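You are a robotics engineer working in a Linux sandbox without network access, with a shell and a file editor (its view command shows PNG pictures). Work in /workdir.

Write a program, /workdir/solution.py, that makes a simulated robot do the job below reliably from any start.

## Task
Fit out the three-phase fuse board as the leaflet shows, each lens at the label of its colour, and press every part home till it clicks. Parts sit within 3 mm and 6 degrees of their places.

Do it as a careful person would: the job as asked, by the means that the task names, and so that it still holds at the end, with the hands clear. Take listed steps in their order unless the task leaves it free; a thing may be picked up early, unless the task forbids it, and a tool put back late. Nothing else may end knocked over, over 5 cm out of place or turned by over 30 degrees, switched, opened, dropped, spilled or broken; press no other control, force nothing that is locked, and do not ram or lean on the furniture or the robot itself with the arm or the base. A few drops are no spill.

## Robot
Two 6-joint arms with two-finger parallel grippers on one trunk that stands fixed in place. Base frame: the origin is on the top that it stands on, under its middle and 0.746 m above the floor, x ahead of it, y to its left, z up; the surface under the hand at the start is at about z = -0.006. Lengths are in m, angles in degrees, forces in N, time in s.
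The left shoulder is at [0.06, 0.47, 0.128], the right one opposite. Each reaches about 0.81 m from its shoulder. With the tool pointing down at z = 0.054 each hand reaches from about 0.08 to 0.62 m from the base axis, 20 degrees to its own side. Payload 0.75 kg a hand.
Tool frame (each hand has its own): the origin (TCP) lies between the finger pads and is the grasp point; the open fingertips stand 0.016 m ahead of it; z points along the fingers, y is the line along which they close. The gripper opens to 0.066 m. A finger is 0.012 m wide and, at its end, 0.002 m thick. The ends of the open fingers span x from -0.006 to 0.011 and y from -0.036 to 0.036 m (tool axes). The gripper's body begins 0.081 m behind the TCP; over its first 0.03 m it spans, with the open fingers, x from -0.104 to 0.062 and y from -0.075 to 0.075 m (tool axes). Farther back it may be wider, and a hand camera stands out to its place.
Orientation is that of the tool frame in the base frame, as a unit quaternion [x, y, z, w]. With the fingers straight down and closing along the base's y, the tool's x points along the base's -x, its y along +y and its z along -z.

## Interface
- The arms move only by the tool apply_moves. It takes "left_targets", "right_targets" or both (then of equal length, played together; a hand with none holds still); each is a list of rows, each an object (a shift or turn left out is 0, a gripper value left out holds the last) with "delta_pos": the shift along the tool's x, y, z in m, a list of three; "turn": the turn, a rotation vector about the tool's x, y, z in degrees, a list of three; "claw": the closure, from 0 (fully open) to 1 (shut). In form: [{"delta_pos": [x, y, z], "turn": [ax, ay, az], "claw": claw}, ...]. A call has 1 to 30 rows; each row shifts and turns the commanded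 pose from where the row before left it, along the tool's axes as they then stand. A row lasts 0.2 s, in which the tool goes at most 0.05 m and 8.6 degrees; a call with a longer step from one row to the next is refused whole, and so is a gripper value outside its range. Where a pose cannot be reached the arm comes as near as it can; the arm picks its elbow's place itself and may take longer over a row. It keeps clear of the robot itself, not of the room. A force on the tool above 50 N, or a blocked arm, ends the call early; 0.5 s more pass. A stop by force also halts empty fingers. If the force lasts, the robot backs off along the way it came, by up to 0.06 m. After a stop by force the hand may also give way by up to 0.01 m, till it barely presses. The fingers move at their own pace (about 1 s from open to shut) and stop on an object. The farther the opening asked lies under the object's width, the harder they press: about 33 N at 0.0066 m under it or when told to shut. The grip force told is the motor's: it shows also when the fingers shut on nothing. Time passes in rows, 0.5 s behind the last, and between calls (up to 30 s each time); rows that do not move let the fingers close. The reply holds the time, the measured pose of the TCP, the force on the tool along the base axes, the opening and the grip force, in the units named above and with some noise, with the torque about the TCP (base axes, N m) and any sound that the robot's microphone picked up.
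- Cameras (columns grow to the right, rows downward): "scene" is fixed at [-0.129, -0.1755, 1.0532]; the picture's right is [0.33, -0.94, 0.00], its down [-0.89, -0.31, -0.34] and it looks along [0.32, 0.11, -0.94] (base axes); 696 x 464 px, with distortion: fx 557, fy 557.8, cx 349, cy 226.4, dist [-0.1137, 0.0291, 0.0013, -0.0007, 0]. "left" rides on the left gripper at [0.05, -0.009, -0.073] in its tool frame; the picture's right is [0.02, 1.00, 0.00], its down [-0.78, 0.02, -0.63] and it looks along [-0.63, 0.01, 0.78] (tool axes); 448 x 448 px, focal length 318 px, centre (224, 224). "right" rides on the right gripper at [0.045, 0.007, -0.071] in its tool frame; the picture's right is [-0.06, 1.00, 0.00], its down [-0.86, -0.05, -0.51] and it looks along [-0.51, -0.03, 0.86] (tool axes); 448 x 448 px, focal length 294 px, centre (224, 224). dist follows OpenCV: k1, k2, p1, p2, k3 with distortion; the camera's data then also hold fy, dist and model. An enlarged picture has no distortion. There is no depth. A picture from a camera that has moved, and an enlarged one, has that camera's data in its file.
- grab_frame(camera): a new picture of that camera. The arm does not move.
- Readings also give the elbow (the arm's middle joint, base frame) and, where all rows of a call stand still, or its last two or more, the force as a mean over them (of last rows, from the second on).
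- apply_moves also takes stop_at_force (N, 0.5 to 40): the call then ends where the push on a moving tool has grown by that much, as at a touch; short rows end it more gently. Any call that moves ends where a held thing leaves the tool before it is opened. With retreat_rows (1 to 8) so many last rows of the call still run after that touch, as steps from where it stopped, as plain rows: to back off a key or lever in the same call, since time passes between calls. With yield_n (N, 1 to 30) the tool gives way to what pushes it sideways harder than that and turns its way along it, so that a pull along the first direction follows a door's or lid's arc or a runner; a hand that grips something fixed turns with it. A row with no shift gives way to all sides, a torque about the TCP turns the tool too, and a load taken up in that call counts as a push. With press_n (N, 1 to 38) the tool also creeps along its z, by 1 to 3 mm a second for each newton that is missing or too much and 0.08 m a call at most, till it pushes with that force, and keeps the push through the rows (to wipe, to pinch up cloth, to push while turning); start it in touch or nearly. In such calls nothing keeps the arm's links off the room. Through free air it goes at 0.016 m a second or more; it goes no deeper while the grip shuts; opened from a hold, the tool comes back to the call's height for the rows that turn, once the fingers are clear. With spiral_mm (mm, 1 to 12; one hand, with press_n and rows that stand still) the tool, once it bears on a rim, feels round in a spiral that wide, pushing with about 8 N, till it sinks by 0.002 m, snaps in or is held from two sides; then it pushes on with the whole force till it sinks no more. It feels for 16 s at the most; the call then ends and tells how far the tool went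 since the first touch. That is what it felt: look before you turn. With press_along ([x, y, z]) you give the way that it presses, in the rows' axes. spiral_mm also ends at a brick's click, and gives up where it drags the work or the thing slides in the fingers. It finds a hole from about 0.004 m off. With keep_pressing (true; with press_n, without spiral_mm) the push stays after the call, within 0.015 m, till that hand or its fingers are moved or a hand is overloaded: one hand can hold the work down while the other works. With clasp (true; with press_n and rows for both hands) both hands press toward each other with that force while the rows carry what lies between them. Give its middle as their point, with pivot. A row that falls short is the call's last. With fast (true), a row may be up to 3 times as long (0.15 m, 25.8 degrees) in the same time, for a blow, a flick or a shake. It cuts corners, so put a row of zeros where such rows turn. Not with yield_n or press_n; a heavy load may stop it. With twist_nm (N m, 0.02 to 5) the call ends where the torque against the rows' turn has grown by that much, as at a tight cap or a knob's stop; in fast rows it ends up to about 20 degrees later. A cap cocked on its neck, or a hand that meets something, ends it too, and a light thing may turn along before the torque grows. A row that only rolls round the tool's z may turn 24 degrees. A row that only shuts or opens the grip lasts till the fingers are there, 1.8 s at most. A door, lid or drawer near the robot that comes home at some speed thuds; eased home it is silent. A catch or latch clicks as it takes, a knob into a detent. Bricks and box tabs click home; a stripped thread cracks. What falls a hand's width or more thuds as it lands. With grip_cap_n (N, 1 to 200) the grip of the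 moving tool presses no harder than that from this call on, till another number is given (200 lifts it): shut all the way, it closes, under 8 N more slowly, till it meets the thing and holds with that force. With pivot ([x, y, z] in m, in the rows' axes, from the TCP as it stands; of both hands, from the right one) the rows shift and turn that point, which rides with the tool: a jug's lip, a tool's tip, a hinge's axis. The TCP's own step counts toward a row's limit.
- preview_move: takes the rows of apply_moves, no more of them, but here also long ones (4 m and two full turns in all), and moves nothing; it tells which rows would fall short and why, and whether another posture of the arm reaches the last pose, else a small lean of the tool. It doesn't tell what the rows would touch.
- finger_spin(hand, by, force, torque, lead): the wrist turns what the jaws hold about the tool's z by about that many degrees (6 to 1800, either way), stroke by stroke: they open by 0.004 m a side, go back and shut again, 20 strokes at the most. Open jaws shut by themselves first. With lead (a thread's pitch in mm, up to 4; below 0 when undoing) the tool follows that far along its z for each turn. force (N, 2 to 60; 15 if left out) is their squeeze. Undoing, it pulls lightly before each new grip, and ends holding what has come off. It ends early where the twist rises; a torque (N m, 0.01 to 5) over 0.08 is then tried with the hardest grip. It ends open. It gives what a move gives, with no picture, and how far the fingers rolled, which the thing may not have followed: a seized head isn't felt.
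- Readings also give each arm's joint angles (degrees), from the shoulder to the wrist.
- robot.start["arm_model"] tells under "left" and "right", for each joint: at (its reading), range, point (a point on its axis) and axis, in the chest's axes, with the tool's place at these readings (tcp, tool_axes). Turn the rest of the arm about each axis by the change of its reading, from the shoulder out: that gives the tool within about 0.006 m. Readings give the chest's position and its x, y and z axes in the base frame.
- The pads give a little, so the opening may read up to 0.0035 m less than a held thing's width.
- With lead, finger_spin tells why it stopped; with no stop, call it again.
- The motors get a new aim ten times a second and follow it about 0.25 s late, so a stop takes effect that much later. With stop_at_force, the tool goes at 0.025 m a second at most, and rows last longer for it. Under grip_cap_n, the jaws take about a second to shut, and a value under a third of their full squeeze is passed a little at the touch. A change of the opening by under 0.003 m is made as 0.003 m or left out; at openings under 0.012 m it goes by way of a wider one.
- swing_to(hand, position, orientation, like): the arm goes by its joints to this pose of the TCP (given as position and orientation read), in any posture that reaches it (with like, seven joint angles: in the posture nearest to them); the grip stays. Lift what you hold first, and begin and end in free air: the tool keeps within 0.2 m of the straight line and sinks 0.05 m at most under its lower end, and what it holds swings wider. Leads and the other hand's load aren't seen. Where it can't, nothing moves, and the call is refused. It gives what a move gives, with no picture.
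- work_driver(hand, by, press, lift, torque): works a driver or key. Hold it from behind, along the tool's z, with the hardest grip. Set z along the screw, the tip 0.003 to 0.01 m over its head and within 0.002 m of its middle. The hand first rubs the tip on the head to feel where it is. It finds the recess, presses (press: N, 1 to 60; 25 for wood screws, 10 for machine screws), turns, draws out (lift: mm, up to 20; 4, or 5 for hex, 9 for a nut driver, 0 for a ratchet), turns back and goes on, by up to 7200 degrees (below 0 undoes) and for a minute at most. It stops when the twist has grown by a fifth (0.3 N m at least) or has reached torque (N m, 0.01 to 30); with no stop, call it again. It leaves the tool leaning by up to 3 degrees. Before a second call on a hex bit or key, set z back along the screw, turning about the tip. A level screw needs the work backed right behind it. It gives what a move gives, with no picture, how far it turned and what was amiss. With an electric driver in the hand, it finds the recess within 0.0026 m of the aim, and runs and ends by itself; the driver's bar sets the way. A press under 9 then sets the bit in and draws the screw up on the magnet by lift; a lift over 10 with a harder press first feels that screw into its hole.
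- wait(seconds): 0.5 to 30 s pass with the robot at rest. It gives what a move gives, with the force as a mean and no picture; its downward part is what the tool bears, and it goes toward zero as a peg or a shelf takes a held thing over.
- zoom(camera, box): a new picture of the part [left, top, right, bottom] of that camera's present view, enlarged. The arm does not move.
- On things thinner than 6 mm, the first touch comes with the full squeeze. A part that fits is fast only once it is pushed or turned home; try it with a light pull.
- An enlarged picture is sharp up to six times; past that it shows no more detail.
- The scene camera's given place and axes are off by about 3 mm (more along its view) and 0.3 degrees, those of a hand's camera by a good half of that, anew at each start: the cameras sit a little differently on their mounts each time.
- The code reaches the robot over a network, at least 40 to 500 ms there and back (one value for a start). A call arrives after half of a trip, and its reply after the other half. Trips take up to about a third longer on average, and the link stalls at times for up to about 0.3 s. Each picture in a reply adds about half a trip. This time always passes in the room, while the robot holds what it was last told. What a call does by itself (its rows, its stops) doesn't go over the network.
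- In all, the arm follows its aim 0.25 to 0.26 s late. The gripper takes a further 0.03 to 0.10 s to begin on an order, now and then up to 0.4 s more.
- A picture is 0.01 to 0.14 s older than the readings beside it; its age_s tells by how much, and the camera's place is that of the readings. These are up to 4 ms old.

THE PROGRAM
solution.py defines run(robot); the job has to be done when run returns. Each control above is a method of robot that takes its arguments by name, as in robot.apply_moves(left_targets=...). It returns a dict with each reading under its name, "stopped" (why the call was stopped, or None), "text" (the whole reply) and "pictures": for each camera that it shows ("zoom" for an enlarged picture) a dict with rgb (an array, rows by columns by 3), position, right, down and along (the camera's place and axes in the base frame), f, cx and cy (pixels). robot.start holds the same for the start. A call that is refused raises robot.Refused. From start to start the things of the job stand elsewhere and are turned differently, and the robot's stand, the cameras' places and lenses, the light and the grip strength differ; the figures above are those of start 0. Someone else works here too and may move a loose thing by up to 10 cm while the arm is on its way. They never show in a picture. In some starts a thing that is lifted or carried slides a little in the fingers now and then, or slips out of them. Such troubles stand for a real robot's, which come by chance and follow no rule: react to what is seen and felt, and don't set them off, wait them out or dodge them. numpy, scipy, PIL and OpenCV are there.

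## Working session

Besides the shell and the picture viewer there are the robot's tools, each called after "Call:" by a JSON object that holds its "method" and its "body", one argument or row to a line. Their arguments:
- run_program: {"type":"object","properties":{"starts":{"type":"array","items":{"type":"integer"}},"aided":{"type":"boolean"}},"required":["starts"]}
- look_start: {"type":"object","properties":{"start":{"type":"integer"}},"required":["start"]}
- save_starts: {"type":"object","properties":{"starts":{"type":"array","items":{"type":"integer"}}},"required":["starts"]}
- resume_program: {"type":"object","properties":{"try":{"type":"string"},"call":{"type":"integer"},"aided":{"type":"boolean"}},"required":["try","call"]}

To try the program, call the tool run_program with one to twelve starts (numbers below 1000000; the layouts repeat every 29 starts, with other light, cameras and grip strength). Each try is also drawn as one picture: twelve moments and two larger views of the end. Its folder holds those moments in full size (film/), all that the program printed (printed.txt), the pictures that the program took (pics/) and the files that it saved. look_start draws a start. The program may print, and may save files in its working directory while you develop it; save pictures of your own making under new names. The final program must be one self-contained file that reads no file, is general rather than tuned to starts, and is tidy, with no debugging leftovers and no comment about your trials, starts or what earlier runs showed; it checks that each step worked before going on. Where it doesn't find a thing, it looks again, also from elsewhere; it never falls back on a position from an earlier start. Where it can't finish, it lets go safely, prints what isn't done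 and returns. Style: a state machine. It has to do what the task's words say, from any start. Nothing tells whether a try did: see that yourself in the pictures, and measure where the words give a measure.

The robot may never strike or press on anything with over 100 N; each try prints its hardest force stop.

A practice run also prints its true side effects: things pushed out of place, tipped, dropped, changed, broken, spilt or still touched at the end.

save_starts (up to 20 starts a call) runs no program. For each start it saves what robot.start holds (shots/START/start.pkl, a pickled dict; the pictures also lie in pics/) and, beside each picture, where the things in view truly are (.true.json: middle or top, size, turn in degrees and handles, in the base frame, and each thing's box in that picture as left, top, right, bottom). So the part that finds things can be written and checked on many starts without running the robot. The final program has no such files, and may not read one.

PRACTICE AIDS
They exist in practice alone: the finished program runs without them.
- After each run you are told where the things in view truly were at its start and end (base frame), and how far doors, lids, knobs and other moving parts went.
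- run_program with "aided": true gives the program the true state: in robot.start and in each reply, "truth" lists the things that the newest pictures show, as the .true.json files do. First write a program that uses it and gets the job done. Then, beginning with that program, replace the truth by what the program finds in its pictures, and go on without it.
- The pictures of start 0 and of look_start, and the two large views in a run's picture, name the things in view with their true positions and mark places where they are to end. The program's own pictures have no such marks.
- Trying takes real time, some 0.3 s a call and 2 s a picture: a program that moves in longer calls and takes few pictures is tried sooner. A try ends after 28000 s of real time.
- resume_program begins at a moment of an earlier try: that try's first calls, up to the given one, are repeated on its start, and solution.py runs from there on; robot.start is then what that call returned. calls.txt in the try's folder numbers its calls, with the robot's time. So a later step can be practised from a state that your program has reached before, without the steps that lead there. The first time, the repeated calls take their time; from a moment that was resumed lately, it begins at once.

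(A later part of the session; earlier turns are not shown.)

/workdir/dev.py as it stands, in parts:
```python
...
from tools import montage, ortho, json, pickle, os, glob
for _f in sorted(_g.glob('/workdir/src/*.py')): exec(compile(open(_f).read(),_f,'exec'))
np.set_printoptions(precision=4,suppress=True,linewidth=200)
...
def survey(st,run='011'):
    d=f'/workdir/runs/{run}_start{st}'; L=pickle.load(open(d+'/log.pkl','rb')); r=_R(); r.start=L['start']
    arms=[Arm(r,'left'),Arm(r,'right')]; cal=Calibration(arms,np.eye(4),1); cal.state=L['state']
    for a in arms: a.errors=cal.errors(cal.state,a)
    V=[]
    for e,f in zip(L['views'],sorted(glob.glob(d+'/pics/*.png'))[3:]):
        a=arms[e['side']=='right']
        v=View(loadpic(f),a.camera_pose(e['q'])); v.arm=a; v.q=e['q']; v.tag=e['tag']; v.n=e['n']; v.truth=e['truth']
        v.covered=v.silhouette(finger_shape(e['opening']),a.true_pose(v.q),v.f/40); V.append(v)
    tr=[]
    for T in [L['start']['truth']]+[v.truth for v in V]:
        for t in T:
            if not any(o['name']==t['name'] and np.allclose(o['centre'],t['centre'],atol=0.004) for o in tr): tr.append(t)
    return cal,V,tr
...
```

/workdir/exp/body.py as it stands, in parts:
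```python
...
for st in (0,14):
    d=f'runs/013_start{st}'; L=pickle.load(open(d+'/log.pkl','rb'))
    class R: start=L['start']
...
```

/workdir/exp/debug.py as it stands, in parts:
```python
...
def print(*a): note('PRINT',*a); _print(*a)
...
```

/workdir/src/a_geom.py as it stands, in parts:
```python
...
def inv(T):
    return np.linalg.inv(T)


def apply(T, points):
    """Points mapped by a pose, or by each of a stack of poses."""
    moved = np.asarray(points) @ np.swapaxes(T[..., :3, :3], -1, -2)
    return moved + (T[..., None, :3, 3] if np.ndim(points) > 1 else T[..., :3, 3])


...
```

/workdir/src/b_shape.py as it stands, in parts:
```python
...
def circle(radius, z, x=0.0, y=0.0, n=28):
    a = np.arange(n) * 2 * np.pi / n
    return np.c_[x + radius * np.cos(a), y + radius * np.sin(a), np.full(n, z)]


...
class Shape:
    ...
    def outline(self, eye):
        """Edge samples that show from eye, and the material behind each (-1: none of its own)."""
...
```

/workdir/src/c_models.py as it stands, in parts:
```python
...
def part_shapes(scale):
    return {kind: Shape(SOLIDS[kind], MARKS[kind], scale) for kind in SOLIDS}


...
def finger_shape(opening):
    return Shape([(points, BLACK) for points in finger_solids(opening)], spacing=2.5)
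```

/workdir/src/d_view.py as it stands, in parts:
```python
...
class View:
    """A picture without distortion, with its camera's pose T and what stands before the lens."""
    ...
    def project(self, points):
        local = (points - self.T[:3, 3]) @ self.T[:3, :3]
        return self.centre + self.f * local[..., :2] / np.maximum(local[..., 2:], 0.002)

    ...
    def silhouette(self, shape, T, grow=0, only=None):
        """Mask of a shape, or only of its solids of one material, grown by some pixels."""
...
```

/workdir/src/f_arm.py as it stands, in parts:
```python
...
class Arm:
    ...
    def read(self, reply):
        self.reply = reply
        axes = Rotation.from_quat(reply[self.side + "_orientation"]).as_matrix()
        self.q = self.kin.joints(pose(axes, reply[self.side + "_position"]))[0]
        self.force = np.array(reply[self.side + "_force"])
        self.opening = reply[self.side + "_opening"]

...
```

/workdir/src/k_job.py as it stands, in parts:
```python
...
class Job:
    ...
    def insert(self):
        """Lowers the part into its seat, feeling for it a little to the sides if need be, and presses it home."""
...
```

```bash
cd /workdir && cat exp/debug.py | head -120; ls shots/28 shots/28/pics; python3 -c "
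import json
for s in (0,4,9,14,16,28):
    d=json.load(open(f'shots/{s}/pics/000_scene.true.json'))
    d=d if isinstance(d,list) else d.get('things',d)
    print(s,[(t['name'],t.get('size')) for t in d][:20])
" | cut -c1-900
```

```text
import pickle, time
np.set_printoptions(precision=2,suppress=True,linewidth=200)
KIND={'porcelain fuse base':'base','panel lamp body':'lamp','porcelain fuse carrier':'carrier','lamp lens':'lens'}
NP=[0]; LOG=open('log.txt','w'); SPY=[None]
def fmt(x):
    if isinstance(x,(float,np.floating)): return f'{x:.2f}'.rstrip('0').rstrip('.') if abs(x)<10 else f'{x:.1f}'
    if isinstance(x,np.ndarray):
        if x.ndim==0: return fmt(float(x))
        m=np.abs(x).max(); return '['+' '.join(f'{v:.{3 if m<0.7 and len(x)==3 and x[0]>0.05 and abs(x[2])<0.3 and False else 2 if m<1 else 1 if m<50 else 0}f}' for v in x.ravel())+']'
    if isinstance(x,tuple): return '('+' '.join(map(fmt,x))+')'
    return str(x)
def note(*a):
    s=SPY[0]; LOG.write((f'{s.n} t{s.clock:.0f} ' if a[0]=='STATE' else '  ')+' '.join(map(fmt,a))+'\n'); LOG.flush()
_print=print
def print(*a): note('PRINT',*a); _print(*a)
def desc(G):
    c=apply(G,PAD)/MM; ax='xyz'[np.abs(G[:3,1]).argmax()]
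    return f"{ax}({c[0]:.0f},{c[2]:.0f})p{angle(G[:3,2],-Z):.0f}"
def show(view,items,tag='',extra=None):
    im=np.ascontiguousarray(np.clip(view.rgb,0,255).astype(np.uint8)[...,::-1])
    if extra is not None: im[...,1]=np.maximum(im[...,1],(extra*255).astype(np.uint8))
    for shape,T in items:
        idx,_=shape.outline(apply(inv(T),view.T[:3,3]))
        W=apply(T,shape.point[idx]); W=W[(W-view.T[:3,3])@view.T[:3,2]>0.01]
        for u,v in view.project(W):
            if abs(u)<5000 and abs(v)<5000: cv2.circle(im,(int(u*8),int(v*8)),5,(255,0,255),-1,cv2.LINE_AA,3)
    cv2.imwrite(f'v{SPY[0].n:04d}_{tag}.jpg',im)
    SPY[0].views.append(dict(n=SPY[0].n,pic=SPY[0].pics,tag=tag,T=view.T,items=[T for _,T in items],tool=view.arm.T,opening=view.arm.opening,cal=SPY[0].job.bench.calibration.state,fitted=list(SPY[0].job.bench.fitted),leaflet=dict(SPY[0].job.bench.leaflet)))
def compare(job):
    s=SPY[0]
    for p in job.bench.parts:
        m=job.bench.middle(p); t=min([t for t in s.seen if t['name'] in KIND],key=lambda t:norm(m-t['centre']),default=None)
        note('part',p.kind,p.colour,m/MM,angle(p.T[:3,2],Z),p.score,*((KIND[t['name']],t['tilt'],(m-t['centre'])/MM) if t else ()))
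_init=Job.__init__
def _init2(self,robot): robot.job=self; self.dbg=[]; _init(self,robot)
Job.__init__=_init2
class Spy:
    def __init__(s,r): s.r=r; s.start=r.start; s.Refused=r.Refused; s.n=0; s.pics=0; s.seen=list(r.start.get('truth') or []); s.log=[]; s.views=[]; s.clock=0; SPY[0]=s; s.t0=time.time()
    def close(s):
        pickle.dump(dict(log=s.log,views=s.views,start=s.start),open('log.pkl','wb')); note('END',s.clock,'cpu',time.process_time(),'real',time.time()-s.t0,'pics',s.pics); _print(' '*3000)
    def __getattr__(s,name):
        def call(**kw):
            s.n+=1; r=getattr(s.r,name)(**kw); s.clock=r.get('clock',s.clock); s.pics+=bool(r.get('pictures'))
            s.seen=list(r.get('truth') or [])+s.seen[:400] if r.get('pictures') else s.seen
            s.log.append((name,kw,{k:v for k,v in r.items() if k!='pictures'}))
            x=[l for l in r['text'].split('\n') if not l.startswith(('left_','right_','chest','clock','left joints','right joints','taken','stops so far')) and 'times; it has' not in l]
            if x and not r.get('pictures'): note('[',s.n,name,str(x)[:260])
            return r
        return call
shots/28:
pics
start.pkl

shots/28/pics:
000_left.json
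000_left.png
000_left.true.json
000_right.json
000_right.png
000_right.true.json
000_scene.json
000_scene.png
000_scene.true.json
0 [('porcelain fuse base', [0.034, 0.075, 0.032]), ('porcelain fuse base', [0.034, 0.075, 0.032]), ('porcelain fuse base', [0.034, 0.075, 0.032]), ('panel lamp body', [0.036, 0.036, 0.043]), ('panel lamp body', [0.036, 0.036, 0.043]), ('panel lamp body', [0.036, 0.036, 0.043]), ('porcelain fuse carrier', [0.029, 0.057, 0.037]), ('porcelain fuse carrier', [0.029, 0.057, 0.037]), ('porcelain fuse carrier', [0.029, 0.057, 0.037]), ('lamp lens', [0.032, 0.032, 0.024]), ('lamp lens', [0.032, 0.032, 0.024]), ('lamp lens', [0.032, 0.032, 0.024]), ('three-phase fuse board', [0.229, 0.172, 0.042]), ('fuse board kit board', [0.726, 0.258, 0.036]), ('yellow link lead', None), ('fuse board leaflet', [0.407, 0.187, 0.257])]
4 [('porcelain fuse base', [0.035, 0.076, 0.032]), ('porcelain fuse base', [0.035, 0.076, 0.032]), ('porcelain fuse base', [0.035, 0.076, 0.032]), ('panel lamp body', [0.037, 0.037, 0.044]), ('panel lamp body', [0.037, 0.037, 0.044]), ('panel lamp body', [0.037, 0.037, 0.044]), ('porcelain fuse carrier', [0.029, 0.058, 0.038]), ('porcelain fuse carrier', [0.029, 0.058, 0.038]), ('porcelain fuse carrier', [0.029, 0.058, 0.038]), ('lamp lens', [0.032, 0.032, 0.024]), ('lamp lens', [0.032, 0.032, 0.024]), ('lamp lens', [0.032, 0.032, 0.024]), ('three-phase fuse board', [0.232, 0.174, 0.043]), ('fuse board kit board', [0.736, 0.261, 0.037]), ('fuse board leaflet', [0.431, 0.198, 0.273]), ('yellow link plug', [0.009, 0.009, 0.047])]
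9 [('porcelain fuse base', [0.035, 0.076, 0.032]), ('porcelain fuse base', [0.035, 0.076, 0.032]), ('porcelain fuse base', [0.035, 0.076, 0.032]), ('panel lamp body', [0.037, 0.037, 0.044]), ('panel lamp body', [0.037, 0.037, 0.044]), ('panel lamp body', [0.037, 0.037, 0.044]), ('porcelain fuse carrier', [0.029, 0.058, 0.038]), ('porcelain fuse carrier', [0.029, 0.058, 0.038]), ('porcelain fuse carrier', [0.029, 0.058, 0.038]), ('lamp lens', [0.032, 0.032, 0.024]), ('lamp lens', [0.032, 0.032, 0.024]), ('lamp lens', [0.032, 0.032, 0.024]), ('yellow link lead', None), ('yellow link plug', [0.01, 0.01, 0.05]), ('yellow link lead', None), ('three-phase fuse board', [0.234, 0.175, 0.043])]
14 [('porcelain fuse base', [0.036, 0.078, 0.033]), ('porcelain fuse base', [0.036, 0.078, 0.033]), ('porcelain fuse base', [0.036, 0.078, 0.033]), ('panel lamp body', [0.038, 0.038, 0.045]), ('panel lamp body', [0.038, 0.038, 0.045]), ('panel lamp body', [0.038, 0.038, 0.045]), ('porcelain fuse carrier', [0.03, 0.06, 0.039]), ('porcelain fuse carrier', [0.03, 0.06, 0.039]), ('porcelain fuse carrier', [0.03, 0.06, 0.039]), ('lamp lens', [0.033, 0.033, 0.025]), ('lamp lens', [0.033, 0.033, 0.025]), ('lamp lens', [0.033, 0.033, 0.025]), ('three-phase fuse board', [0.24, 0.18, 0.044]), ('fuse board kit board', [0.76, 0.27, 0.038]), ('fuse board leaflet', [0.426, 0.195, 0.269]), ('yellow link lead', None)]
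16 [('porcelain fuse base', [0.033, 0.072, 0.03]), ('porcelain fuse base', [0.033, 0.072, 0.03]), ('porcelain fuse base', [0.033, 0.072, 0.03]), ('panel lamp body', [0.035, 0.035, 0.042]), ('panel lamp body', [0.035, 0.035, 0.042]), ('panel lamp body', [0.035, 0.035, 0.042]), ('porcelain fuse carrier', [0.028, 0.055, 0.036]), ('porcelain fuse carrier', [0.028, 0.055, 0.036]), ('porcelain fuse carrier', [0.028, 0.055, 0.036]), ('lamp lens', [0.031, 0.031, 0.023]), ('lamp lens', [0.031, 0.031, 0.023]), ('lamp lens', [0.031, 0.031, 0.023]), ('fuse board leaflet', [0.388, 0.178, 0.245]), ('three-phase fuse board', [0.222, 0.166, 0.041]), ('fuse board kit board', [0.702, 0.249, 0.035]), ('yellow link plug', [0.009, 0.009, 0.047])]
28 [('porcelain fuse base', [0.033, 0.072, 0.031]), ('porcelain fuse base', [0.033, 0.072, 0.031]), ('porcelain fuse base', [0.033, 0.072, 0.031]), ('panel lamp body', [0.035, 0.035, 0.042]), ('panel lamp body', [0.035, 0.035, 0.042]), ('panel lamp body', [0.035, 0.035, 0.042]), ('porcelain fuse carrier', [0.028, 0.056, 0.036]), ('porcelain fuse carrier', [0.028, 0.056, 0.036]), ('porcelain fuse carrier', [0.028, 0.056, 0.036]), ('lamp lens', [0.031, 0.031, 0.023]), ('lamp lens', [0.031, 0.031, 0.023]), ('lamp lens', [0.031, 0.031, 0.023]), ('three-phase fuse board', [0.223, 0.167, 0.041]), ('fuse board kit board', [0.705, 0.25, 0.035]), ('fuse board leaflet', [0.42, 0.193, 0.265]), ('yellow link plug', [0.01, 0.01, 0.048])]
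```

```bash
cd /workdir && for s in 0 4 9 14 16 28; do echo "== $s $(grep -E '  cal' runs/014_start$s/log.txt | tail -1)"; grep -E "  (choose|refit|closed|hold )" runs/014_start$s/log.txt | awk '/choose/{k=$2;h=$(NF-2);n=0} /refit/{r=$0} /closed/{c=$2" "$3;n=1} /hold/{if(n==1){print k,h,"|",r,"|",c,"|",$0;n=0}}' | sed -E 's/refit //; s/hold //' | cut -c1-150 | head -16; done
```

```text
== 0   cal right 0.99 3 0.49 [338 -102 48] 94.6 [0.8 0.1 0.0 -2.1 -1.3 0.2]
base y(0,12)p0 |   1 230.9 1 [-1.2 0.8 -1.7] [0.3 1.1 0.1] | 33.5 34.1 |   0.97 [-0.30 0.09 0.47] [0.26 -0.20 -0.02] -0.56
base y(0,12)p0 |   1 240.3 1 [-3.6 0.6 -3.3] [0.7 1.5 -0.5] | 33.5 34.1 |   0.86 [-0.4 -0.1 1.1] [-0.48 -0.99 -0.17] -0.56
base y(0,12)p0 |   0.99 228.5 1 [-1.1 0.0 -1.6] [0.28 0.86 -0.04] | 33.5 34.1 |   0.98 [-0.84 0.07 0.52] [0.39 -0.01 0.19] -0.56
base y(0,12)p0 |   1 238.9 1 [-2.1 1.1 -3.5] [0.9 1.5 -0.2] | 33.5 34.1 |   0.88 [0.21 -0.07 0.57] [-0.61 -0.77 0.06] -0.56
base y(0,12)p10 |   1 242.1 1 [0.7 0.1 -2.0] [-0.13 -0.19 0.16] | 33.5 34.1 |   0.98 [-0.13 0.06 0.43] [0.36 -0.39 -0.10] -0.56
lamp y(0,5)p0 |   0.83 107.0 1 [0.6 1.4 -0.5] [-1.4 -2.3 -0.0] | 34.8 35.6 |   0.86 [-0.21 0.07 0.40] [-0.1 3.8 0.2] -0.78
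lamp y(0,5)p0 |   0.9 141.1 1 [0.9 5.3 9.8] [2.9 1.6 -0.5] | 34.8 35.6 |   0.91 [0.0 0.0 1.2] [0.7 3.6 0.1] -0.78
lamp y(0,5)p0 |   0.9 146.1 1 [-3.1 -1.2 -2.6] [-0.7 1.5 -0.2] | 34.8 35.6 |   0.85 [0.38 -0.07 0.93] [0.2 3.6 -0.0] -0.78
carrier x(0,5)p90 |   0.96 167.4 1 [-1.9 0.2 -2.6] [0.27 -0.29 -0.07] | 56.7 56.8 |   0.97 [-0.18 -0.04 -0.47] [-0.02 0.83 0.12] -0.07
carrier x(0,17)p10 |   0.97 140.2 1 [0.1 -0.2 -2.2] [-1.5 -1.8 0.6] | 47.0 47.3 |   0.99 [0.03 -0.19 0.39] [0.1 1.0 0.1] -0.31
carrier x(0,5)p105 |   1 168.9 1 [0.02 0.02 0.84] [0.38 0.69 0.18] | 56.4 56.8 |   0.86 [0.64 0.03 -0.19] [0.03 0.19 0.18] -0.37
carrier x(0,18)p60 |   0.92 116.8 1 [1.1 -1.2 -0.6] [-1.3 0.0 -0.6] | 47.0 47.3 |   0.55 [-1.7 0.1 -1.4] [-0.1 1.1 0.1] -0.31
carrier y(0,16)p0 |   0.98 141.6 1 [2.1 -0.3 -4.2] [-0.0 -1.0 -0.3] | 16.2 17.0 |   0.72 [-0.4 0.0 1.1] [0.04 0.95 0.04] -0.83
carrier y(0,16)p10 |   0.97 147.8 1 [-3.1 -0.4 -1.9] [0.23 0.49 -0.12] | 16.5 17.0 |   0.97 [-0.14 0.03 -0.30] [-0.04 -0.97 0.07] -0.53
lens y(0,6)p0 |   1 62.0 1 [0.9 2.4 -3.8] [0.3 -1.4 0.6] | 30.5 31.4 |   0.97 [-1.4 -0.0 1.2] [-0.01 0.28 -0.02] -0.91
lens y(0,6)p0 |   1 61.2 1 [0.3 -0.1 -6.0] [0.6 2.0 0.1] | 30.2 31.4 |   0.98 [0.53 -0.04 -0.03] [-0.96 -0.21 0.04] -1.21
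== 4   cal right 0.99 3 0.55 [356 -50 49] 95.8 [0.4 0.0 -0.2 -1.0 -1.6 -0.2]
base y(0,12)p0 |   0.99 243.1 1 [-1.8 0.5 -3.6] [2.4 1.4 -0.1] | 34.5 34.5 |   0.99 [-0.4 0.2 -1.7] [0.8 2.0 -0.0] 0.01
base y(0,12)p0 |   0.99 241.7 1 [-0.3 -4.3 -3.1] [-0.64 0.87 -0.34] | 34.1 34.5 |   0.99 [-0.4 0.2 -1.5] [0.31 0.84 0.07] -0.39
base y(0,12)p20 |   1 258.7 1 [-1.0 0.5 -2.0] [-0.29 0.38 0.08] | 34.1 34.5 |   1 [-0.00 0.01 0.35] [0.09 -0.06 0.02] -0.39
base y(0,12)p0 |   0.98 235.4 1 [1.7 2.4 -3.9] [2.3 -1.9 -0.4] | 34.1 34.5 |   0.99 [-0.2 0.1 -1.6] [0.7 2.0 -0.5] -0.39
lamp y(0,6)p10 |   0.89 126.0 1 [1.9 1.1 -1.7] [1.3 1.0 0.3] | 35.2 36.0 |   0.89 [-1.7 0.3 1.7] [1.7 -0.2 0.2] -0.82
lamp y(0,5)p0 |   0.82 115.1 1 [3.0 0.2 -8.1] [-0.3 -1.1 0.3] | 35.2 36.0 |   0.77 [0.27 0.09 -0.93] [-0.22 -0.04 0.05] -0.82
lamp y(0,5)p0 |   0.9 146.1 1 [0.4 -0.2 -2.5] [-1.3 1.5 -0.1] | 35.2 36.0 |   0.75 [-0.3 0.2 -1.6] [0.79 -0.04 0.08] -0.82
carrier x(0,5)p105 |   1 161.4 1 [0.5 0.5 -1.3] [-0.13 0.02 -0.03] | 57.0 57.5 |   0.99 [-0.01 -0.00 0.65] [0.19 -0.21 -0.04] -0.48
carrier x(0,18)p60 |   0.89 102.0 1 [0.6 -0.6 -1.7] [-0.58 -0.24 0.48] | 47.3 47.9 |   0.69 [-0.02 -0.01 0.23] [0.21 -0.09 -0.24] -0.6
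carrier y(0,16)p0 |   0.97 129.1 1 [-0.9 -1.9 -1.4] [-0.31 -0.01 0.06] | 16.5 17.2 |   0.92 [0.15 0.13 0.56] [0.13 0.17 -0.15] -0.74
carrier x(0,5)p120 |   0.95 151.9 1 [0.2 0.9 -2.8] [0.30 0.90 0.29] | 57.2 57.5 |   0.93 [-0.61 0.01 -0.58] [0.2 -2.3 -0.1] -0.28
carrier x(0,18)p60 |   0.89 105.0 1 [-0.8 0.5 -1.7] [-0.26 0.04 0.29] | 47.3 47.9 |   0.67 [-0.07 0.01 0.88] [0.15 -0.00 -0.20] -0.6
carrier y(0,16)p0 |   0.99 149.8 1 [0.6 -1.4 -2.3] [-0.2 -0.3 -1.1] | 16.5 17.2 |   0.94 [0.13 0.19 0.07] [0.07 0.09 0.06] -0.74
carrier y(0,16)p0 |   0.95 138.1 1 [-2.4 0.4 -2.3] [0.15 0.13 -0.30] | 16.5 17.2 |   0.9 [-1.1 0.1 -0.1] [0.1 2.3 -0.2] -0.74
lens y(0,7)p20 |   1 59.7 1 [0.2 2.2 -6.1] [0.96 -0.12 0.03] | 30.6 31.8 |   0.99 [-0.53 0.22 -0.22] [0.86 0.12 0.34] -1.21
lens y(0,6)p0 |   1 63.5 1 [-2.3 0.8 -4.5] [0.62 0.70 -0.28] | 30.4 31.8 |   0.98 [-0.46 0.07 0.27] [-0.41 -0.09 -0.06] -1.41
== 9   cal right 1 3 0.51 [354 117 55] 96.3 [-0.21 0.02 -0.36 0.29 -0.40 0.35]
base y(0,13)p0 |   1 261.2 1 [-1.2 0.2 -2.5] [0.95 0.78 -0.01] | 34.6 34.7 |   0.82 [0.83 0.01 -0.85] [0.01 -0.16 -0.02] -0.08
base y(0,13)p0 |   1 258.2 1 [-0.3 2.5 -3.2] [1.1 -0.5 -0.4] | 34.6 34.7 |   0.94 [0.37 0.01 0.82] [0.19 0.77 0.18] -0.08
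base y(0,13)p0 |   1 265.2 1 [-1.2 2.5 -2.4] [0.79 -0.04 0.04] | 34.4 34.7 |   0.98 [0.23 0.00 0.37] [0.00 0.83 -0.00] -0.28
lamp y(0,15)p20 |   0.98 162.7 1 [0.24 0.09 -0.26] [-0.25 -0.53 0.13] | 21.8 23.1 |   0.95 [-0.84 -0.20 -0.02] [-0.21 -0.31 -0.08] -1.32
lamp y(0,5)p0 |   0.88 143.3 1 [-0.2 -2.3 -3.1] [-1.2 0.3 -0.4] | 35.6 36.2 |   0.9 [-0.41 0.22 0.46] [0.15 0.94 0.01] -0.62
lamp y(0,5)p0 |   0.92 158.9 1 [2.0 -1.1 -2.7] [-0.2 -4.5 -0.3] | 35.6 36.2 |   0.86 [1.2 0.0 -1.3] [-0.2 1.6 -0.1] -0.62
lamp y(0,7)p20 |   1 158.5 1 [1.0 1.0 -5.2] [-0.02 0.86 0.03] | 35.6 36.2 |   0.96 [0.40 0.08 -0.76] [0.6 1.3 0.2] -0.62
carrier x(0,6)p75 |   0.91 129.7 1 [-0.11 0.25 0.40] [0.41 0.46 -0.26] | 57.6 57.8 |   0.85 [-0.74 0.02 0.80] [-0.04 -0.03 0.07] -0.19
carrier y(0,16)p10 |   0.96 138.6 1 [0.6 2.5 -2.9] [0.09 -0.20 -0.46] | 16.6 17.3 |   0.88 [-1.5 -0.0 1.5] [-0.02 0.09 0.01] -0.74
carrier y(0,16)p0 |   0.99 156.8 1 [1.8 -0.3 -2.6] [-3.7 -1.3 -0.1] | 16.6 17.3 |   0.99 [0.3 -0.0 -1.5] [0.12 0.83 0.13] -0.74
carrier x(0,5)p105 |   0.99 164.0 1 [2.0 0.6 -2.0] [-0.30 0.28 -0.17] | 57.6 57.8 |   0.98 [1.0 0.0 -0.4] [0.03 0.19 -0.25] -0.19
carrier x(0,18)p60 |   0.89 116.9 1 [-1.9 -1.1 -0.9] [0.20 0.30 -0.24] | 47.8 48.2 |   0.86 [-0.4 -0.0 1.5] [-0.18 -0.27 0.10] -0.36
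carrier y(0,16)p0 |   0.98 156.1 1 [0.7 1.6 -2.7] [0.7 0.5 -1.2] | 16.6 17.3 |   0.73 [1.5 -0.0 -0.2] [0.09 -0.12 0.06] -0.74
lens y(0,6)p0 |   1 66.8 1 [-0.0 0.2 -4.9] [0.04 -0.75 0.00] | 30.4 32.0 |   1 [-0.47 0.12 0.15] [0.40 0.29 0.07] -1.58
lens y(0,6)p0 |   1 68.6 1 [0.0 -0.9 -2.2] [0.26 -0.07 0.03] | 30.0 32.0 |   1 [0.1 -0.2 -2.1] [0.07 0.71 0.06] -1.98
lens y(0,7)p10 |   1 69.6 1 [-2.5 -0.4 -4.9] [0.50 0.34 0.02] | 30.6 32.0 |   0.97 [-0.40 0.01 -0.37] [0.03 0.29 -0.02] -1.38
== 14   cal right 0.99 3 0.94 [357 -72 53] 98.9 [0.8 0.1 -0.3 -3.4 -0.3 -3.0]
base z(0,12)p90 |   0.95 170.0 1 [1.2 1.7 -2.1] [-1.9 -0.4 0.2] | 22.9 23.7 |   1 [0.4 -0.1 -1.1] [0.1 -1.7 -0.5] -0.85
base y(0,13)p0 |   0.99 235.3 0.8 [2.4 -0.8 -4.6] [-0.2 0.1 1.5] | 35.1 35.6 |   0.96 [-0.58 -0.00 0.50] [0.43 -0.38 0.11] -0.52
base y(0,13)p20 |   0.99 272.0 1 [1.4 -0.6 -1.4] [-5.0 -1.4 1.7] | 36.0 35.6 |   0.87 [0.39 -0.81 0.22] [-0.7 1.3 0.0] 0.38
base y(0,13)p0 |   1 222.1 0.74 [-0.2 0.8 -4.0] [-0.5 0.0 1.1] | 35.4 35.6 |   0.99 [-0.12 -0.01 -0.07] [0.40 -0.39 0.13] -0.22
base y(0,13)p0 |   1 268.3 1 [1.9 -0.4 -2.1] [0.58 -0.48 0.00] | 35.4 35.6 |   0.99 [-0.2 -0.0 -1.2] [0.37 0.81 -0.16] -0.22
lamp y(0,7)p20 |   0.95 162.0 1 [0.6 2.0 -3.7] [-0.1 -1.6 -0.4] | 36.5 37.2 |   0.85 [0.39 -0.07 0.92] [0.48 -0.01 0.08] -0.7
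lamp y(0,5)p0 |   0.81 125.1 1 [3.1 0.5 -5.2] [-0.8 -2.2 -0.3] | 36.5 37.2 |   0.87 [1.5 -0.0 -3.3] [1.0 2.8 -0.1] -0.7
lamp y(0,5)p0 |   0.89 146.1 1 [3.1 3.6 -8.1] [2.7 -2.9 -0.1] | 36.5 37.2 |   0.8 [0.2 0.1 -1.3] [0.39 0.70 0.17] -0.7
lamp y(0,5)p0 |   0.84 135.3 1 [-0.7 -1.2 -4.2] [0.4 1.5 0.0] | 36.5 37.2 |   0.88 [0.22 0.04 0.71] [-0.9 2.1 0.0] -0.7
carrier x(0,5)p105 |   0.98 169.2 1 [-0.38 0.26 0.45] [-0.59 0.13 -0.04] | 59.2 59.4 |   0.94 [0.07 -0.05 0.32] [0.07 -0.07 -0.10] -0.16
carrier x(0,18)p60 |   0.88 117.3 1 [1.7 -2.4 -1.4] [-0.07 -0.36 0.68] | 49.3 49.5 |   0.83 [0.45 -0.03 0.16] [0.16 0.54 -0.32] -0.17
carrier y(0,17)p0 |   0.99 145.4 1 [2.0 -3.0 -4.2] [-0.52 -0.78 -0.81] | 17.1 17.8 |   0.81 [-0.79 -0.03 -0.10] [-0.02 0.02 -0.17] -0.71
carrier x(0,18)p60 |   0.84 98.3 1 [0.1 -0.0 -2.5] [-0.09 -0.88 -0.78] | 49.3 49.5 |   0.89 [0.16 0.00 0.56] [0.20 -0.23 -0.23] -0.17
carrier x(0,18)p10 |   0.98 137.9 1 [1.1 0.5 -2.8] [-1.3 -1.7 0.6] | 49.3 49.5 |   0.97 [0.10 -0.02 0.66] [-0.01 0.74 -0.03] -0.17
carrier x(0,5)p150 |   0.99 187.7 1 [-0.3 2.9 -2.5] [0.19 -0.10 0.04] | 59.2 59.4 |   0.94 [-0.44 -0.08 0.61] [-0.09 0.07 0.05] -0.16
carrier x(0,18)p60 |   0.86 110.2 1 [2.0 -3.4 -1.3] [-0.15 -0.32 0.72] | 49.3 49.5 |   0.85 [1.2 -0.0 0.9] [0.28 0.20 -0.26] -0.17
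== 16   cal right 0.96 3 1.25 [326 -160 48] 91.1 [0.2 0.2 0.1 -0.7 -1.3 -1.9]
base y(0,12)p0 |   0.98 223.6 1 [-1.8 -1.0 -1.2] [-1.1 -0.4 -0.6] | 32.4 32.8 |   0.98 [0.49 -0.12 0.54] [-0.18 -0.51 -0.26] -0.4
base y(0,17)p50 |   0.92 141.0 1 [0.12 -0.34 0.02] [-0.10 -0.12 -0.00] | 32.4 32.8 |   0.82 [2.6 0.1 0.7] [0.43 -0.10 -0.63] -0.4
base y(0,12)p0 |   0.98 209.2 1 [0.30 0.03 0.91] [1.2 -0.4 -0.4] | 32.4 32.8 |   0.92 [1.2 0.0 0.3] [0.35 -0.28 -0.01] -0.4
base y(-22,13)p15 |   0.99 188.7 1 [1.3 0.9 -1.7] [-0.79 0.05 -0.24] | 32.4 32.8 |   0.95 [1.5 -0.1 -0.2] [-0.08 -0.27 -0.18] -0.4
base y(0,12)p0 |   0.97 219.2 1 [-1.4 -1.2 -2.1] [-1.3 2.0 -0.3] | 32.4 32.8 |   0.97 [0.2 0.1 -1.4] [0.2 2.0 -0.3] -0.4
lamp y(0,5)p0 |   0.83 97.4 1 [0.8 4.3 -6.4] [0.86 0.11 0.62] | 33.6 34.3 |   0.84 [1.1 -0.1 -3.3] [-0.33 0.96 0.00] -0.65
lamp y(0,5)p0 |   0.88 109.7 1 [2.3 0.5 -3.8] [0.05 -0.35 -0.07] | 33.6 34.3 |   0.85 [1.6 -0.1 -3.7] [-0.16 0.93 -0.01] -0.65
lamp y(0,5)p0 |   0.88 109.7 1 [1.8 -0.5 -3.8] [-0.22 -0.15 -0.27] | 33.6 34.3 |   0.84 [3.0 -0.1 -3.0] [-0.28 0.20 0.07] -0.65
lamp y(0,5)p0 |   0.85 104.5 1 [2.0 0.4 -3.3] [0.49 -0.07 -0.02] | 33.6 34.3 |   0.83 [1.6 -0.1 -3.0] [-0.72 0.60 -0.03] -0.65
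lamp y(0,5)p0 |   0.87 109.3 1 [1.7 0.6 -3.8] [0.23 -0.07 -0.15] | 33.6 34.3 |   0.85 [1.9 -0.0 -2.8] [-0.05 0.57 -0.02] -0.65
lamp y(0,5)p0 |   0.87 109.4 1 [1.8 0.4 -3.8] [-0.32 -0.04 -0.03] | 33.6 34.3 |   0.86 [1.4 -0.1 -3.4] [-0.37 0.84 -0.02] -0.65
lamp y(0,5)p0 |   0.87 107.3 1 [2.3 0.8 -3.6] [0.17 -0.14 -0.15] | 33.6 34.3 |   0.84 [1.4 -0.1 -4.2] [-0.73 0.83 0.03] -0.65
lamp y(0,5)p0 |   0.88 110.3 1 [2.1 0.1 -3.6] [0.40 -0.16 0.01] | 33.6 34.3 |   0.86 [2.0 -0.0 -2.6] [0.04 0.69 -0.02] -0.65
lamp y(0,5)p0 |   0.87 108.5 1 [1.9 0.1 -3.8] [0.06 -0.13 -0.10] | 33.6 34.3 |   0.85 [2.1 -0.1 -2.3] [-0.30 0.80 -0.04] -0.65
lamp y(0,5)p0 |   0.85 102.7 1 [2.3 0.6 -3.2] [0.51 -0.48 -0.04] | 33.6 34.3 |   0.82 [3.6 -0.1 -3.5] [-0.14 0.22 -0.01] -0.65
lamp y(0,5)p0 |   0.85 103.5 1 [2.5 0.1 -3.5] [0.60 -0.44 -0.03] | 33.6 34.3 |   0.84 [2.1 -0.0 -3.5] [-0.2 1.1 0.1] -0.65
== 28   cal right 0.99 3 1.81 [317 -50 50] 91.6 [0.7 0.2 -0.2 -2.7 0.2 2.7]
base y(0,12)p0 |   0.99 226.7 1 [0.2 0.8 -3.3] [-0.41 -0.59 0.51] | 32.6 33.0 |   0.92 [-0.27 -0.00 -0.54] [-0.03 0.78 -0.08] -0.39
base y(0,12)p0 |   1 208.9 1 [0.0 -0.5 -2.0] [-0.39 -0.16 0.06] | 32.6 33.0 |   1 [-0.84 -0.07 -0.46] [-0.07 -0.18 -0.02] -0.39
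base y(0,12)p10 |   0.99 224.5 1 [3.5 -2.0 -1.4] [-1.4 -0.3 0.1] | 32.6 33.0 |   0.97 [-0.94 0.01 -0.45] [-0.11 -0.58 -0.16] -0.39
base y(0,12)p0 |   1 229.2 1 [-0.5 1.3 -4.2] [0.8 -1.2 0.2] | 32.6 33.0 |   0.94 [-0.71 0.05 -0.24] [0.2 1.5 -0.1] -0.39
lamp y(0,5)p0 |   0.86 104.9 1 [1.1 1.2 -6.8] [-0.4 -4.3 -0.0] | 33.7 34.5 |   0.8 [1.2 -0.0 -4.3] [0.3 -1.3 -0.0] -0.75
lamp y(0,5)p0 |   0.87 107.8 1 [1.4 1.0 -6.2] [0.41 -0.71 0.11] | 33.7 34.5 |   0.82 [1.3 0.0 -2.7] [0.23 0.72 0.10] -0.75
lamp y(0,5)p0 |   0.82 96.1 1 [0.7 0.5 -6.9] [0.4 -2.6 0.1] | 33.7 34.5 |   0.84 [0.4 -0.0 -3.0] [-0.3 2.2 -0.0] -0.75
lamp y(0,5)p0 |   0.84 101.8 1 [-0.1 -1.1 -6.8] [-0.3 -1.7 0.1] | 33.7 34.5 |   0.82 [-0.0 -0.0 -1.6] [-0.9 2.1 0.1] -0.75
lamp y(0,5)p0 |   0.88 113.8 1 [-2.2 0.7 -3.7] [-0.7 -2.3 0.0] | 33.7 34.5 |   0.75 [-0.5 -0.2 1.5] [0.2 -1.4 -0.1] -0.75
lamp y(0,5)p0 |   0.84 116.9 1 [-0.2 -0.8 -7.9] [-0.2 -1.7 -0.0] | 33.7 34.5 |   0.82 [2.1 0.0 -4.0] [-0.10 -0.35 -0.08] -0.75
lamp y(0,5)p0 |   0.87 122.1 1 [4.4 1.6 -9.1] [1.9 -3.6 -0.1] | 33.7 34.5 |   0.91 [3.0 -0.0 -6.8] [-0.0 5.0 0.1] -0.75
lamp y(0,5)p0 |   0.88 124.1 1 [4.6 1.8 -9.2] [2.0 -3.6 0.2] | 33.7 34.5 |   0.88 [2.6 -0.1 -7.6] [-0.7 4.5 0.0] -0.75
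lamp y(0,5)p0 |   0.84 111.9 1 [3.2 1.5 -10.0] [1.5 -2.7 0.1] | 33.7 34.5 |   0.87 [2.8 -0.1 -8.1] [-0.1 3.1 0.0] -0.75
lamp y(0,5)p0 |   0.85 117.7 1 [3.8 1.5 -9.4] [1.9 -3.2 0.0] | 33.7 34.5 |   0.87 [3.4 -0.1 -7.6] [-0.4 3.4 0.1] -0.75
lamp y(0,5)p0 |   0.87 121.3 1 [4.2 1.2 -9.2] [2.0 -3.8 -0.1] | 33.7 34.5 |   0.88 [2.6 -0.1 -7.2] [-0.5 4.8 0.0] -0.75
lamp y(0,5)p0 |   0.86 118.8 1 [4.3 3.1 -9.7] [1.9 -3.1 0.2] | 33.7 34.5 |   0.9 [3.4 -0.1 -7.4] [-0.4 3.7 0.1] -0.75
```

```bash
cd /workdir && cat m.py; ls runs/014_start28/ | grep -E "v02[4-7]"; ls runs/014_start28/pics | head -5; cat src/d_view.py
```

```text
import sys
from tools import *
fs=[];lb=[]
for a in sys.argv[1:]:
    if '_' in a: d='runs/'+a.replace('_','_start'); continue
    if a[0]=='x': sc=float(a[1:]); continue
    for f in glob.glob(f'{d}/v{int(a):04d}_*.jpg')[:1]: fs.append(f); lb.append(d.split('start')[1]+':'+a)
sc=globals().get('sc',1.0)
montage(fs,min(len(fs),int(3.6/sc)),'tmp/m.png',scale=sc,labels=lb)
v0247_board.jpg
v0249_refit.jpg
v0255_hold.jpg
v0262_refit.jpg
v0268_hold.jpg
v0275_refit.jpg
000_left.json
000_left.png
000_right.json
000_right.png
000_scene.json


# ---------------------------------------------------------------- pictures

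class View:
    """A picture without distortion, with its camera's pose T and what stands before the lens."""

    def __init__(self, picture, T=None):
        axes = np.c_[picture["right"], picture["down"], picture["along"]]
        self.T = pose(Rotation.from_matrix(axes).as_matrix(), picture["position"]) if T is None else T
        self.f = picture["f"]
        self.centre = np.array([picture["cx"], picture["cy"]]) - 0.5
        self.rgb = cv2.GaussianBlur(np.asarray(picture["rgb"], np.float32), (0, 0), 0.8)
        self.size = np.array(self.rgb.shape[1::-1])
        self.covered = np.zeros(self.rgb.shape[:2], np.uint8)
        self.strange = np.ones(self.rgb.shape[:2], np.float32)

    def project(self, points):
        local = (points - self.T[:3, 3]) @ self.T[:3, :3]
        return self.centre + self.f * local[..., :2] / np.maximum(local[..., 2:], 0.002)

    def magnification(self, point):
        """Pixels to a millimetre at that point."""
        return self.f * MM / max((point - self.T[:3, 3]) @ self.T[:3, 2], 0.03)

    def rays(self, pixels):
        flat = (np.asarray(pixels, float) - self.centre) / self.f
        return unit(np.concatenate([flat, np.ones_like(flat[..., :1])], -1) @ self.T[:3, :3].T)

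    def on_level(self, pixels, height):
        """Where the pixels' rays meet a level plane."""
        rays = self.rays(pixels)
        return self.T[:3, 3] + rays * (height - self.T[2, 3]) / np.minimum(rays[..., 2:], -1e-3)

    def silhouette(self, shape, T, grow=0, only=None):
        """Mask of a shape, or only of its solids of one material, grown by some pixels."""
        mask = np.zeros_like(self.covered)
        for corners, material in zip(shape.corners, shape.materials):
            points = apply(T, corners)
            depth = (points - self.T[:3, 3]) @ self.T[:3, 2] - 0.01
            ahead, behind = depth > 0, depth <= 0
            if ahead.any() and only in (None, material):
                part = (depth[ahead, None] / (depth[ahead, None] - depth[behind]))[..., None]
                cuts = points[ahead, None] * (1 - part) + points[behind] * part
                pixels = np.round(self.project(np.vstack([points[ahead], *cuts])) * 4).astype(np.int32)
                cv2.fillConvexPoly(mask, cv2.convexHull(pixels), 1, shift=2)
        return grown(mask, grow)

    def free(self, pixels, covered):
        """Which pixels lie in the picture and are not covered."""
        inside = np.all((pixels > 2) & (pixels < self.size - 3), -1)
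        u, v = np.clip(np.round(pixels), 0, self.size - 1).astype(int).T
        return inside & (covered[v, u] == 0)


def grown(mask, pixels):
    size = 2 * int(round(abs(pixels))) + 1
    kernel = cv2.getStructuringElement(cv2.MORPH_ELLIPSE, (size, size))
    return cv2.dilate(mask, kernel) if pixels > 0 else cv2.erode(mask, kernel)


def sample(image, pixels):
    """The image's values at a two-dimensional array of pixel positions."""
    return cv2.remap(image, np.ascontiguousarray(pixels, np.float32), None, cv2.INTER_LINEAR,
                     borderMode=cv2.BORDER_REPLICATE)


class Outline:
    """The samples of a shape's outline that a picture shows."""

    def __init__(self, shape, T, view, covered):
        self.view = view
        index, behind = shape.outline(apply(inv(T), view.T[:3, 3]))
        world = apply(T, shape.point[index])
        pixels = view.project(world)
        keep = view.free(pixels, covered) & ((world - view.T[:3, 3]) @ view.T[:3, 2] > 0.01)
        index, behind, world, self.pixels = index[keep], behind[keep], world[keep], pixels[keep]
        self.count, self.share, self.points = len(index), len(index) / max(len(keep), 1), shape.point[index]
        self.along = view.project(world + shape.tangent[index] @ T[:3, :3].T) - self.pixels
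        out = view.project(world + 1e-5 * shape.outward[index] @ T[:3, :3].T) - self.pixels
        across = unit(self.along[:, ::-1] * [1, -1])
        self.across = across * np.where(np.sum(across * out, 1) < 0, -1, 1)[:, None]
        material = shape.material[index]
        faint = behind == material
        self.length = np.minimum(norm(self.along), 12) * np.where(faint & (shape.owner[index] >= 0), 0.3, 1)
        self.dark = ((material == HOLE) | (material == BRASS) & (behind == WHITE)) & ~faint
        self.pale = np.isin(material, (WHITE, STEEL)) & ~faint


class Edges(Outline):
    """The edges that a picture has near a shape's outline, up to reach pixels across it."""

    def __init__(self, shape, T, view, covered, reach):
        super().__init__(shape, T, view, covered)
        if not self.count:
            return
        steps = np.arange(-int(reach) - 3, int(reach) + 4)
        line = self.pixels[:, None] + steps[None, :, None] * self.across[:, None]
        aside = (unit(self.along) * np.clip(norm(self.along) / 3, 1, 3)[:, None])[:, None]
        profile = sum(sample(view.rgb, line + k * aside) for k in (-1, 0, 1)) / 3
        change = profile[:, 2:] - profile[:, :-2]
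        lighter = change.mean(2)
        step = np.sqrt(lighter ** 2 + 2 * np.sum((change - lighter[..., None]) ** 2, 2))
        before, peak, after = step[:, :-2], step[:, 1:-1], step[:, 2:]
        self.offset = steps[2:-2] + np.clip(
            0.5 * (after - before) / np.maximum(2 * peak - before - after, 1e-6), -0.5, 0.5)
        contrast = peak / (profile[:, 2:-2].mean(2) + 40)
        strength = np.where((peak >= before) & (peak > after), np.clip((contrast - 0.025) / 0.12, 0, 1), 0)
        strength *= np.sqrt(peak / np.maximum(cv2.dilate(peak, np.ones((1, 7), np.uint8)), 1e-6))
        paler = profile[:, 3:-1].min(2) > profile[:, 1:-3].min(2)
        wrong = np.where(paler, self.pale[:, None], self.dark[:, None])
        self.strength = strength * np.where(wrong, 0.4, 1)

    def match(self, T, spread):
        """For each sample: the way to its likeliest edge in pixels, and how much that counts."""
        moved = np.sum((self.view.project(apply(T, self.points)) - self.pixels) * self.across, 1)
        miss = self.offset - moved[:, None]
        likely = self.strength / (1 + (miss / spread) ** 2) ** 2
        best = np.arange(self.count), likely.argmax(1)
        return miss[best], likely[best]

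    def slopes(self, T):
        """How the samples move across their edges as the shape shifts and turns."""
        world = apply(T, self.points)
        axes = self.view.T[:3, :3]
        local = (world - self.view.T[:3, 3]) @ axes
        depth = local[:, 2:]
        pull = np.c_[self.across, -np.sum(self.across * local[:, :2] / depth, 1)] * self.view.f / depth @ axes.T
        return np.c_[pull, np.cross(world - T[:3, 3], pull)]


class Fit:
    """A shape's pose as refined on the edges in some pictures.

    T is the pose, information what the pictures tell of it, support the share of the outline
    that lies on edges and seen the outline's length in pixels.
    """

    def __init__(self, shape, T, views, prior, reaches=(10, 5, 3), covered=None, expected=None):
        expected = T if expected is None else expected
        covered = covered or [view.covered for view in views]
        self.support, self.seen, self.information = 0.0, 0.0, np.zeros((6, 6))
        for reach in reaches:
            found = [Edges(shape, T, view, mask, reach) for view, mask in zip(views, covered)]
            found = [edges for edges in found if edges.count]
            for spread in np.geomspace(reach, max(reach / 2.5, 1.0), 4):
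                self.information, pull = np.zeros((6, 6)), prior @ difference(expected, T)
                for edges in found:
                    miss, likely = edges.match(T, spread)
                    slopes = edges.slopes(T)
                    weighted = slopes.T * (likely * edges.length / (6 * spread ** 2))
                    self.information += weighted @ slopes
                    pull += weighted @ miss
                T = nudged(T, np.linalg.solve(self.information + prior, pull))
        self.T = T
        self.seen = sum(edges.length.sum() for edges in found)
        self.share = max((edges.share for edges in found), default=0)
        if found:
            self.support = sum(edges.length @ np.minimum(1, 2 * edges.match(T, 2.0)[1]) for edges in found) / self.seen


BEARINGS = 16


def edge_maps(rgb, k):
    """For each bearing, where the picture (made k times as large) gets darker that way."""
    rgb = np.sqrt(cv2.resize(rgb, None, fx=k, fy=k, interpolation=cv2.INTER_AREA) + 10)
    gx, gy = (cv2.Sobel(rgb, cv2.CV_32F, *order, scale=0.125) for order in ((1, 0), (0, 1)))
    strongest = (gx ** 2 + gy ** 2).argmax(2)[..., None]
    pale = rgb.min(2)
    gx, gy = (np.take_along_axis(g, strongest, 2)[..., 0] for g in (gx, gy))
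    sense = np.where(gx * cv2.Sobel(pale, cv2.CV_32F, 1, 0) + gy * cv2.Sobel(pale, cv2.CV_32F, 0, 1) > 0, -1, 1)
    size = np.hypot(gx, gy) + 1e-6
    crest = (size / cv2.dilate(size, np.ones((3, 3), np.uint8))) ** 2
    weight = np.clip((size - 0.06) / 0.25, 0, 1) * crest
    maps = []
    for a in np.arange(BEARINGS) * 2 * np.pi / BEARINGS:
        match = (weight * np.maximum(sense * (gx * np.cos(a) + gy * np.sin(a)) / size, 0) ** 6).astype(np.float32)
        maps.append(cv2.blur(grown(match, 1), (3, 3)))
    return np.array(maps)


def bearing(across):
    return np.round(np.arctan2(across[..., 1], across[..., 0]) * BEARINGS / 2 / np.pi).astype(int) % BEARINGS


def coarse_poses(shape, T, view, covered, shift_px, turn_deg, zoom=0.0, count=3):
    """Poses near T, shifted, turned and scaled in the picture, at which the outline meets most edges."""
    edges = Edges(shape, T, view, covered, 0)
    if edges.count < 10:
        return [T]
    k = min(1.0, 16 / shift_px)
    maps = edge_maps(view.rgb, k)
    maps = np.maximum(maps, np.roll(maps, BEARINGS // 2, 0))
    reach, pad = int(shift_px * k), 80
    windows = np.lib.stride_tricks.sliding_window_view(
        np.pad(maps, ((0, 0), (pad, pad), (pad, pad))), (2 * reach + 1,) * 2, (1, 2))
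    middle = edges.pixels.mean(0)
    arms = (edges.pixels - middle) @ [1, 1j]
    step = 3 / (k * np.abs(arms).max())
    turns, sizes = (step * np.arange(-n, n + 1) for n in np.round(np.array([np.radians(turn_deg), zoom]) / step))
    found = []
    for a, size in itertools.product(turns, np.exp(sizes)):
        spots = (arms * size * np.exp(1j * a) + middle @ [1, 1j] + 0.5 + 0.5j) * k + (pad - reach) * (1 + 1j)
        score = np.tensordot(edges.length, windows[bearing(edges.across), spots.imag.astype(int), spots.real.astype(int)], 1)
        v, u = np.unravel_index(score.argmax(), score.shape)
        found.append((score[v, u], a, size, (u - reach) / k, (v - reach) / k))
    eye, ray = view.T[:3, 3], view.rays(middle)
    distance = norm(apply(T, edges.points) - eye).mean()
    return [pose(aligning(ray, view.rays(middle + (u, v))) @ rot(np.degrees(a) * ray), eye)
            @ shift(ray * distance * (1 / size - 1) - eye) @ T for _, a, size, u, v in sorted(found)[::-1][:count]]
```

```bash
cd /workdir && cat > rv.py <<'EOF'
"""reload a logged view: rv.load('014_28',262) -> view, record, bench-like"""
import pickle,glob,json,numpy as np,cv2,os,importlib,sys
from PIL import Image
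import subprocess
src=''.join(open(f).read() for f in sorted(glob.glob('/workdir/src/*.py')))
src='\n'.join(l for l in src.split('\n') if not l.rstrip().endswith('#D'))
exec(compile(src,'sol','exec'))
np.set_printoptions(precision=2,suppress=True,linewidth=200)
_c={}
def logof(run):
    d='/workdir/runs/'+run.replace('_','_start')
    if d not in _c: _c[d]=pickle.load(open(d+'/log.pkl','rb'))
    return d,_c[d]
def load(run,n,tag=None):
    d,L=logof(run)
    rec=[v for v in L['views'] if v['n']==n and tag in (None,v['tag'])][0]
    f=sorted(glob.glob(f"{d}/pics/{rec['pic']:03d}_*.png"))[0]
    j=json.load(open(f[:-4]+'.json'))
    j['rgb']=np.array(Image.open(f).convert('RGB'))
    v=View(j,rec['T']); v.raw=j['rgb']
    v.covered=v.silhouette(finger_shape(rec['opening']),rec['tool'],v.f/50)
    return v,rec
def draw(view,items,k=2,box=None,gamma=0.6):
    im=(255*(view.raw/255.)**gamma).astype(np.uint8)
    im=np.ascontiguousarray(cv2.resize(im,None,fx=k,fy=k,interpolation=cv2.INTER_CUBIC)[...,::-1])
    for (shape,T),col in zip(items,[(255,0,255),(0,255,255),(255,255,0),(0,0,255)]*5):
        idx,_=shape.outline(apply(inv(T),view.T[:3,3]))
        for u,v in (view.project(apply(T,shape.point[idx]))+0.5)*k-0.5:
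            if abs(u)<5000 and abs(v)<5000: cv2.circle(im,(int(u*8),int(v*8)),7,col,-1,cv2.LINE_AA,3)
    if box is not None:
        c,h=box; c=np.clip(np.array(c),h,448-h).astype(int)
        im=im[int((c[1]-h)*k):int((c[1]+h)*k),int((c[0]-h)*k):int((c[0]+h)*k)]
    return im
def grid(ims,n,path='/workdir/tmp/m.png'):
    h=max(i.shape[0] for i in ims); w=max(i.shape[1] for i in ims)
    ims=[np.pad(i,((0,h-i.shape[0]),(0,w-i.shape[1]),(0,0))) for i in ims]
    ims+= [np.zeros_like(ims[0])]*(-len(ims)%n)
    cv2.imwrite(path,np.vstack([np.hstack(ims[i:i+n]) for i in range(0,len(ims),n)]))
EOF
cat runs/014_start28/pics/030_*.json | head -30; cat > tmp/a.py <<'EOF'
import sys; sys.path.insert(0,'/workdir')
from rv import *
ims=[]
for run,n in (('014_28',262),('014_28',249),('014_28',268)):
    v,r=load(run,n); sh=part_shapes(r['cal'][4])['lamp']; T=r['items'][0]
    c=v.project(T[:3,3])
    ims+= [draw(v,[],2.5,(c,90)),draw(v,[(sh,T)],2.5,(c,90))]
grid(ims[::2]+ims[1::2],3)
EOF
python3 tmp/a.py
```

```text
{"position": [0.4226, -0.3022, 0.3429], "right": [0.4649, 0.8834, 0.059], "down": [0.866, -0.4676, 0.1775], "along": [0.1845, -0.0314, -0.9823], "f": 1004.4, "cx": -47.9, "cy": 764.3, "age_s": 0.04}Traceback (most recent call last):
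  File "/workdir/tmp/a.py", line 5, in <module>
    v,r=load(run,n); sh=part_shapes(r['cal'][4])['lamp']; T=r['items'][0]
        ~~~~^^^^^^^
  File "/workdir/rv.py", line 17, in load
    f=sorted(glob.glob(f"{d}/pics/{rec['pic']:03d}_*.png"))[0]
      ~~~~~~~~~~~~~~~~~~~~~~~~~~~~~~~~~~~~~~~~~~~~~~~~~~~~~^^^
IndexError: list index out of range
```

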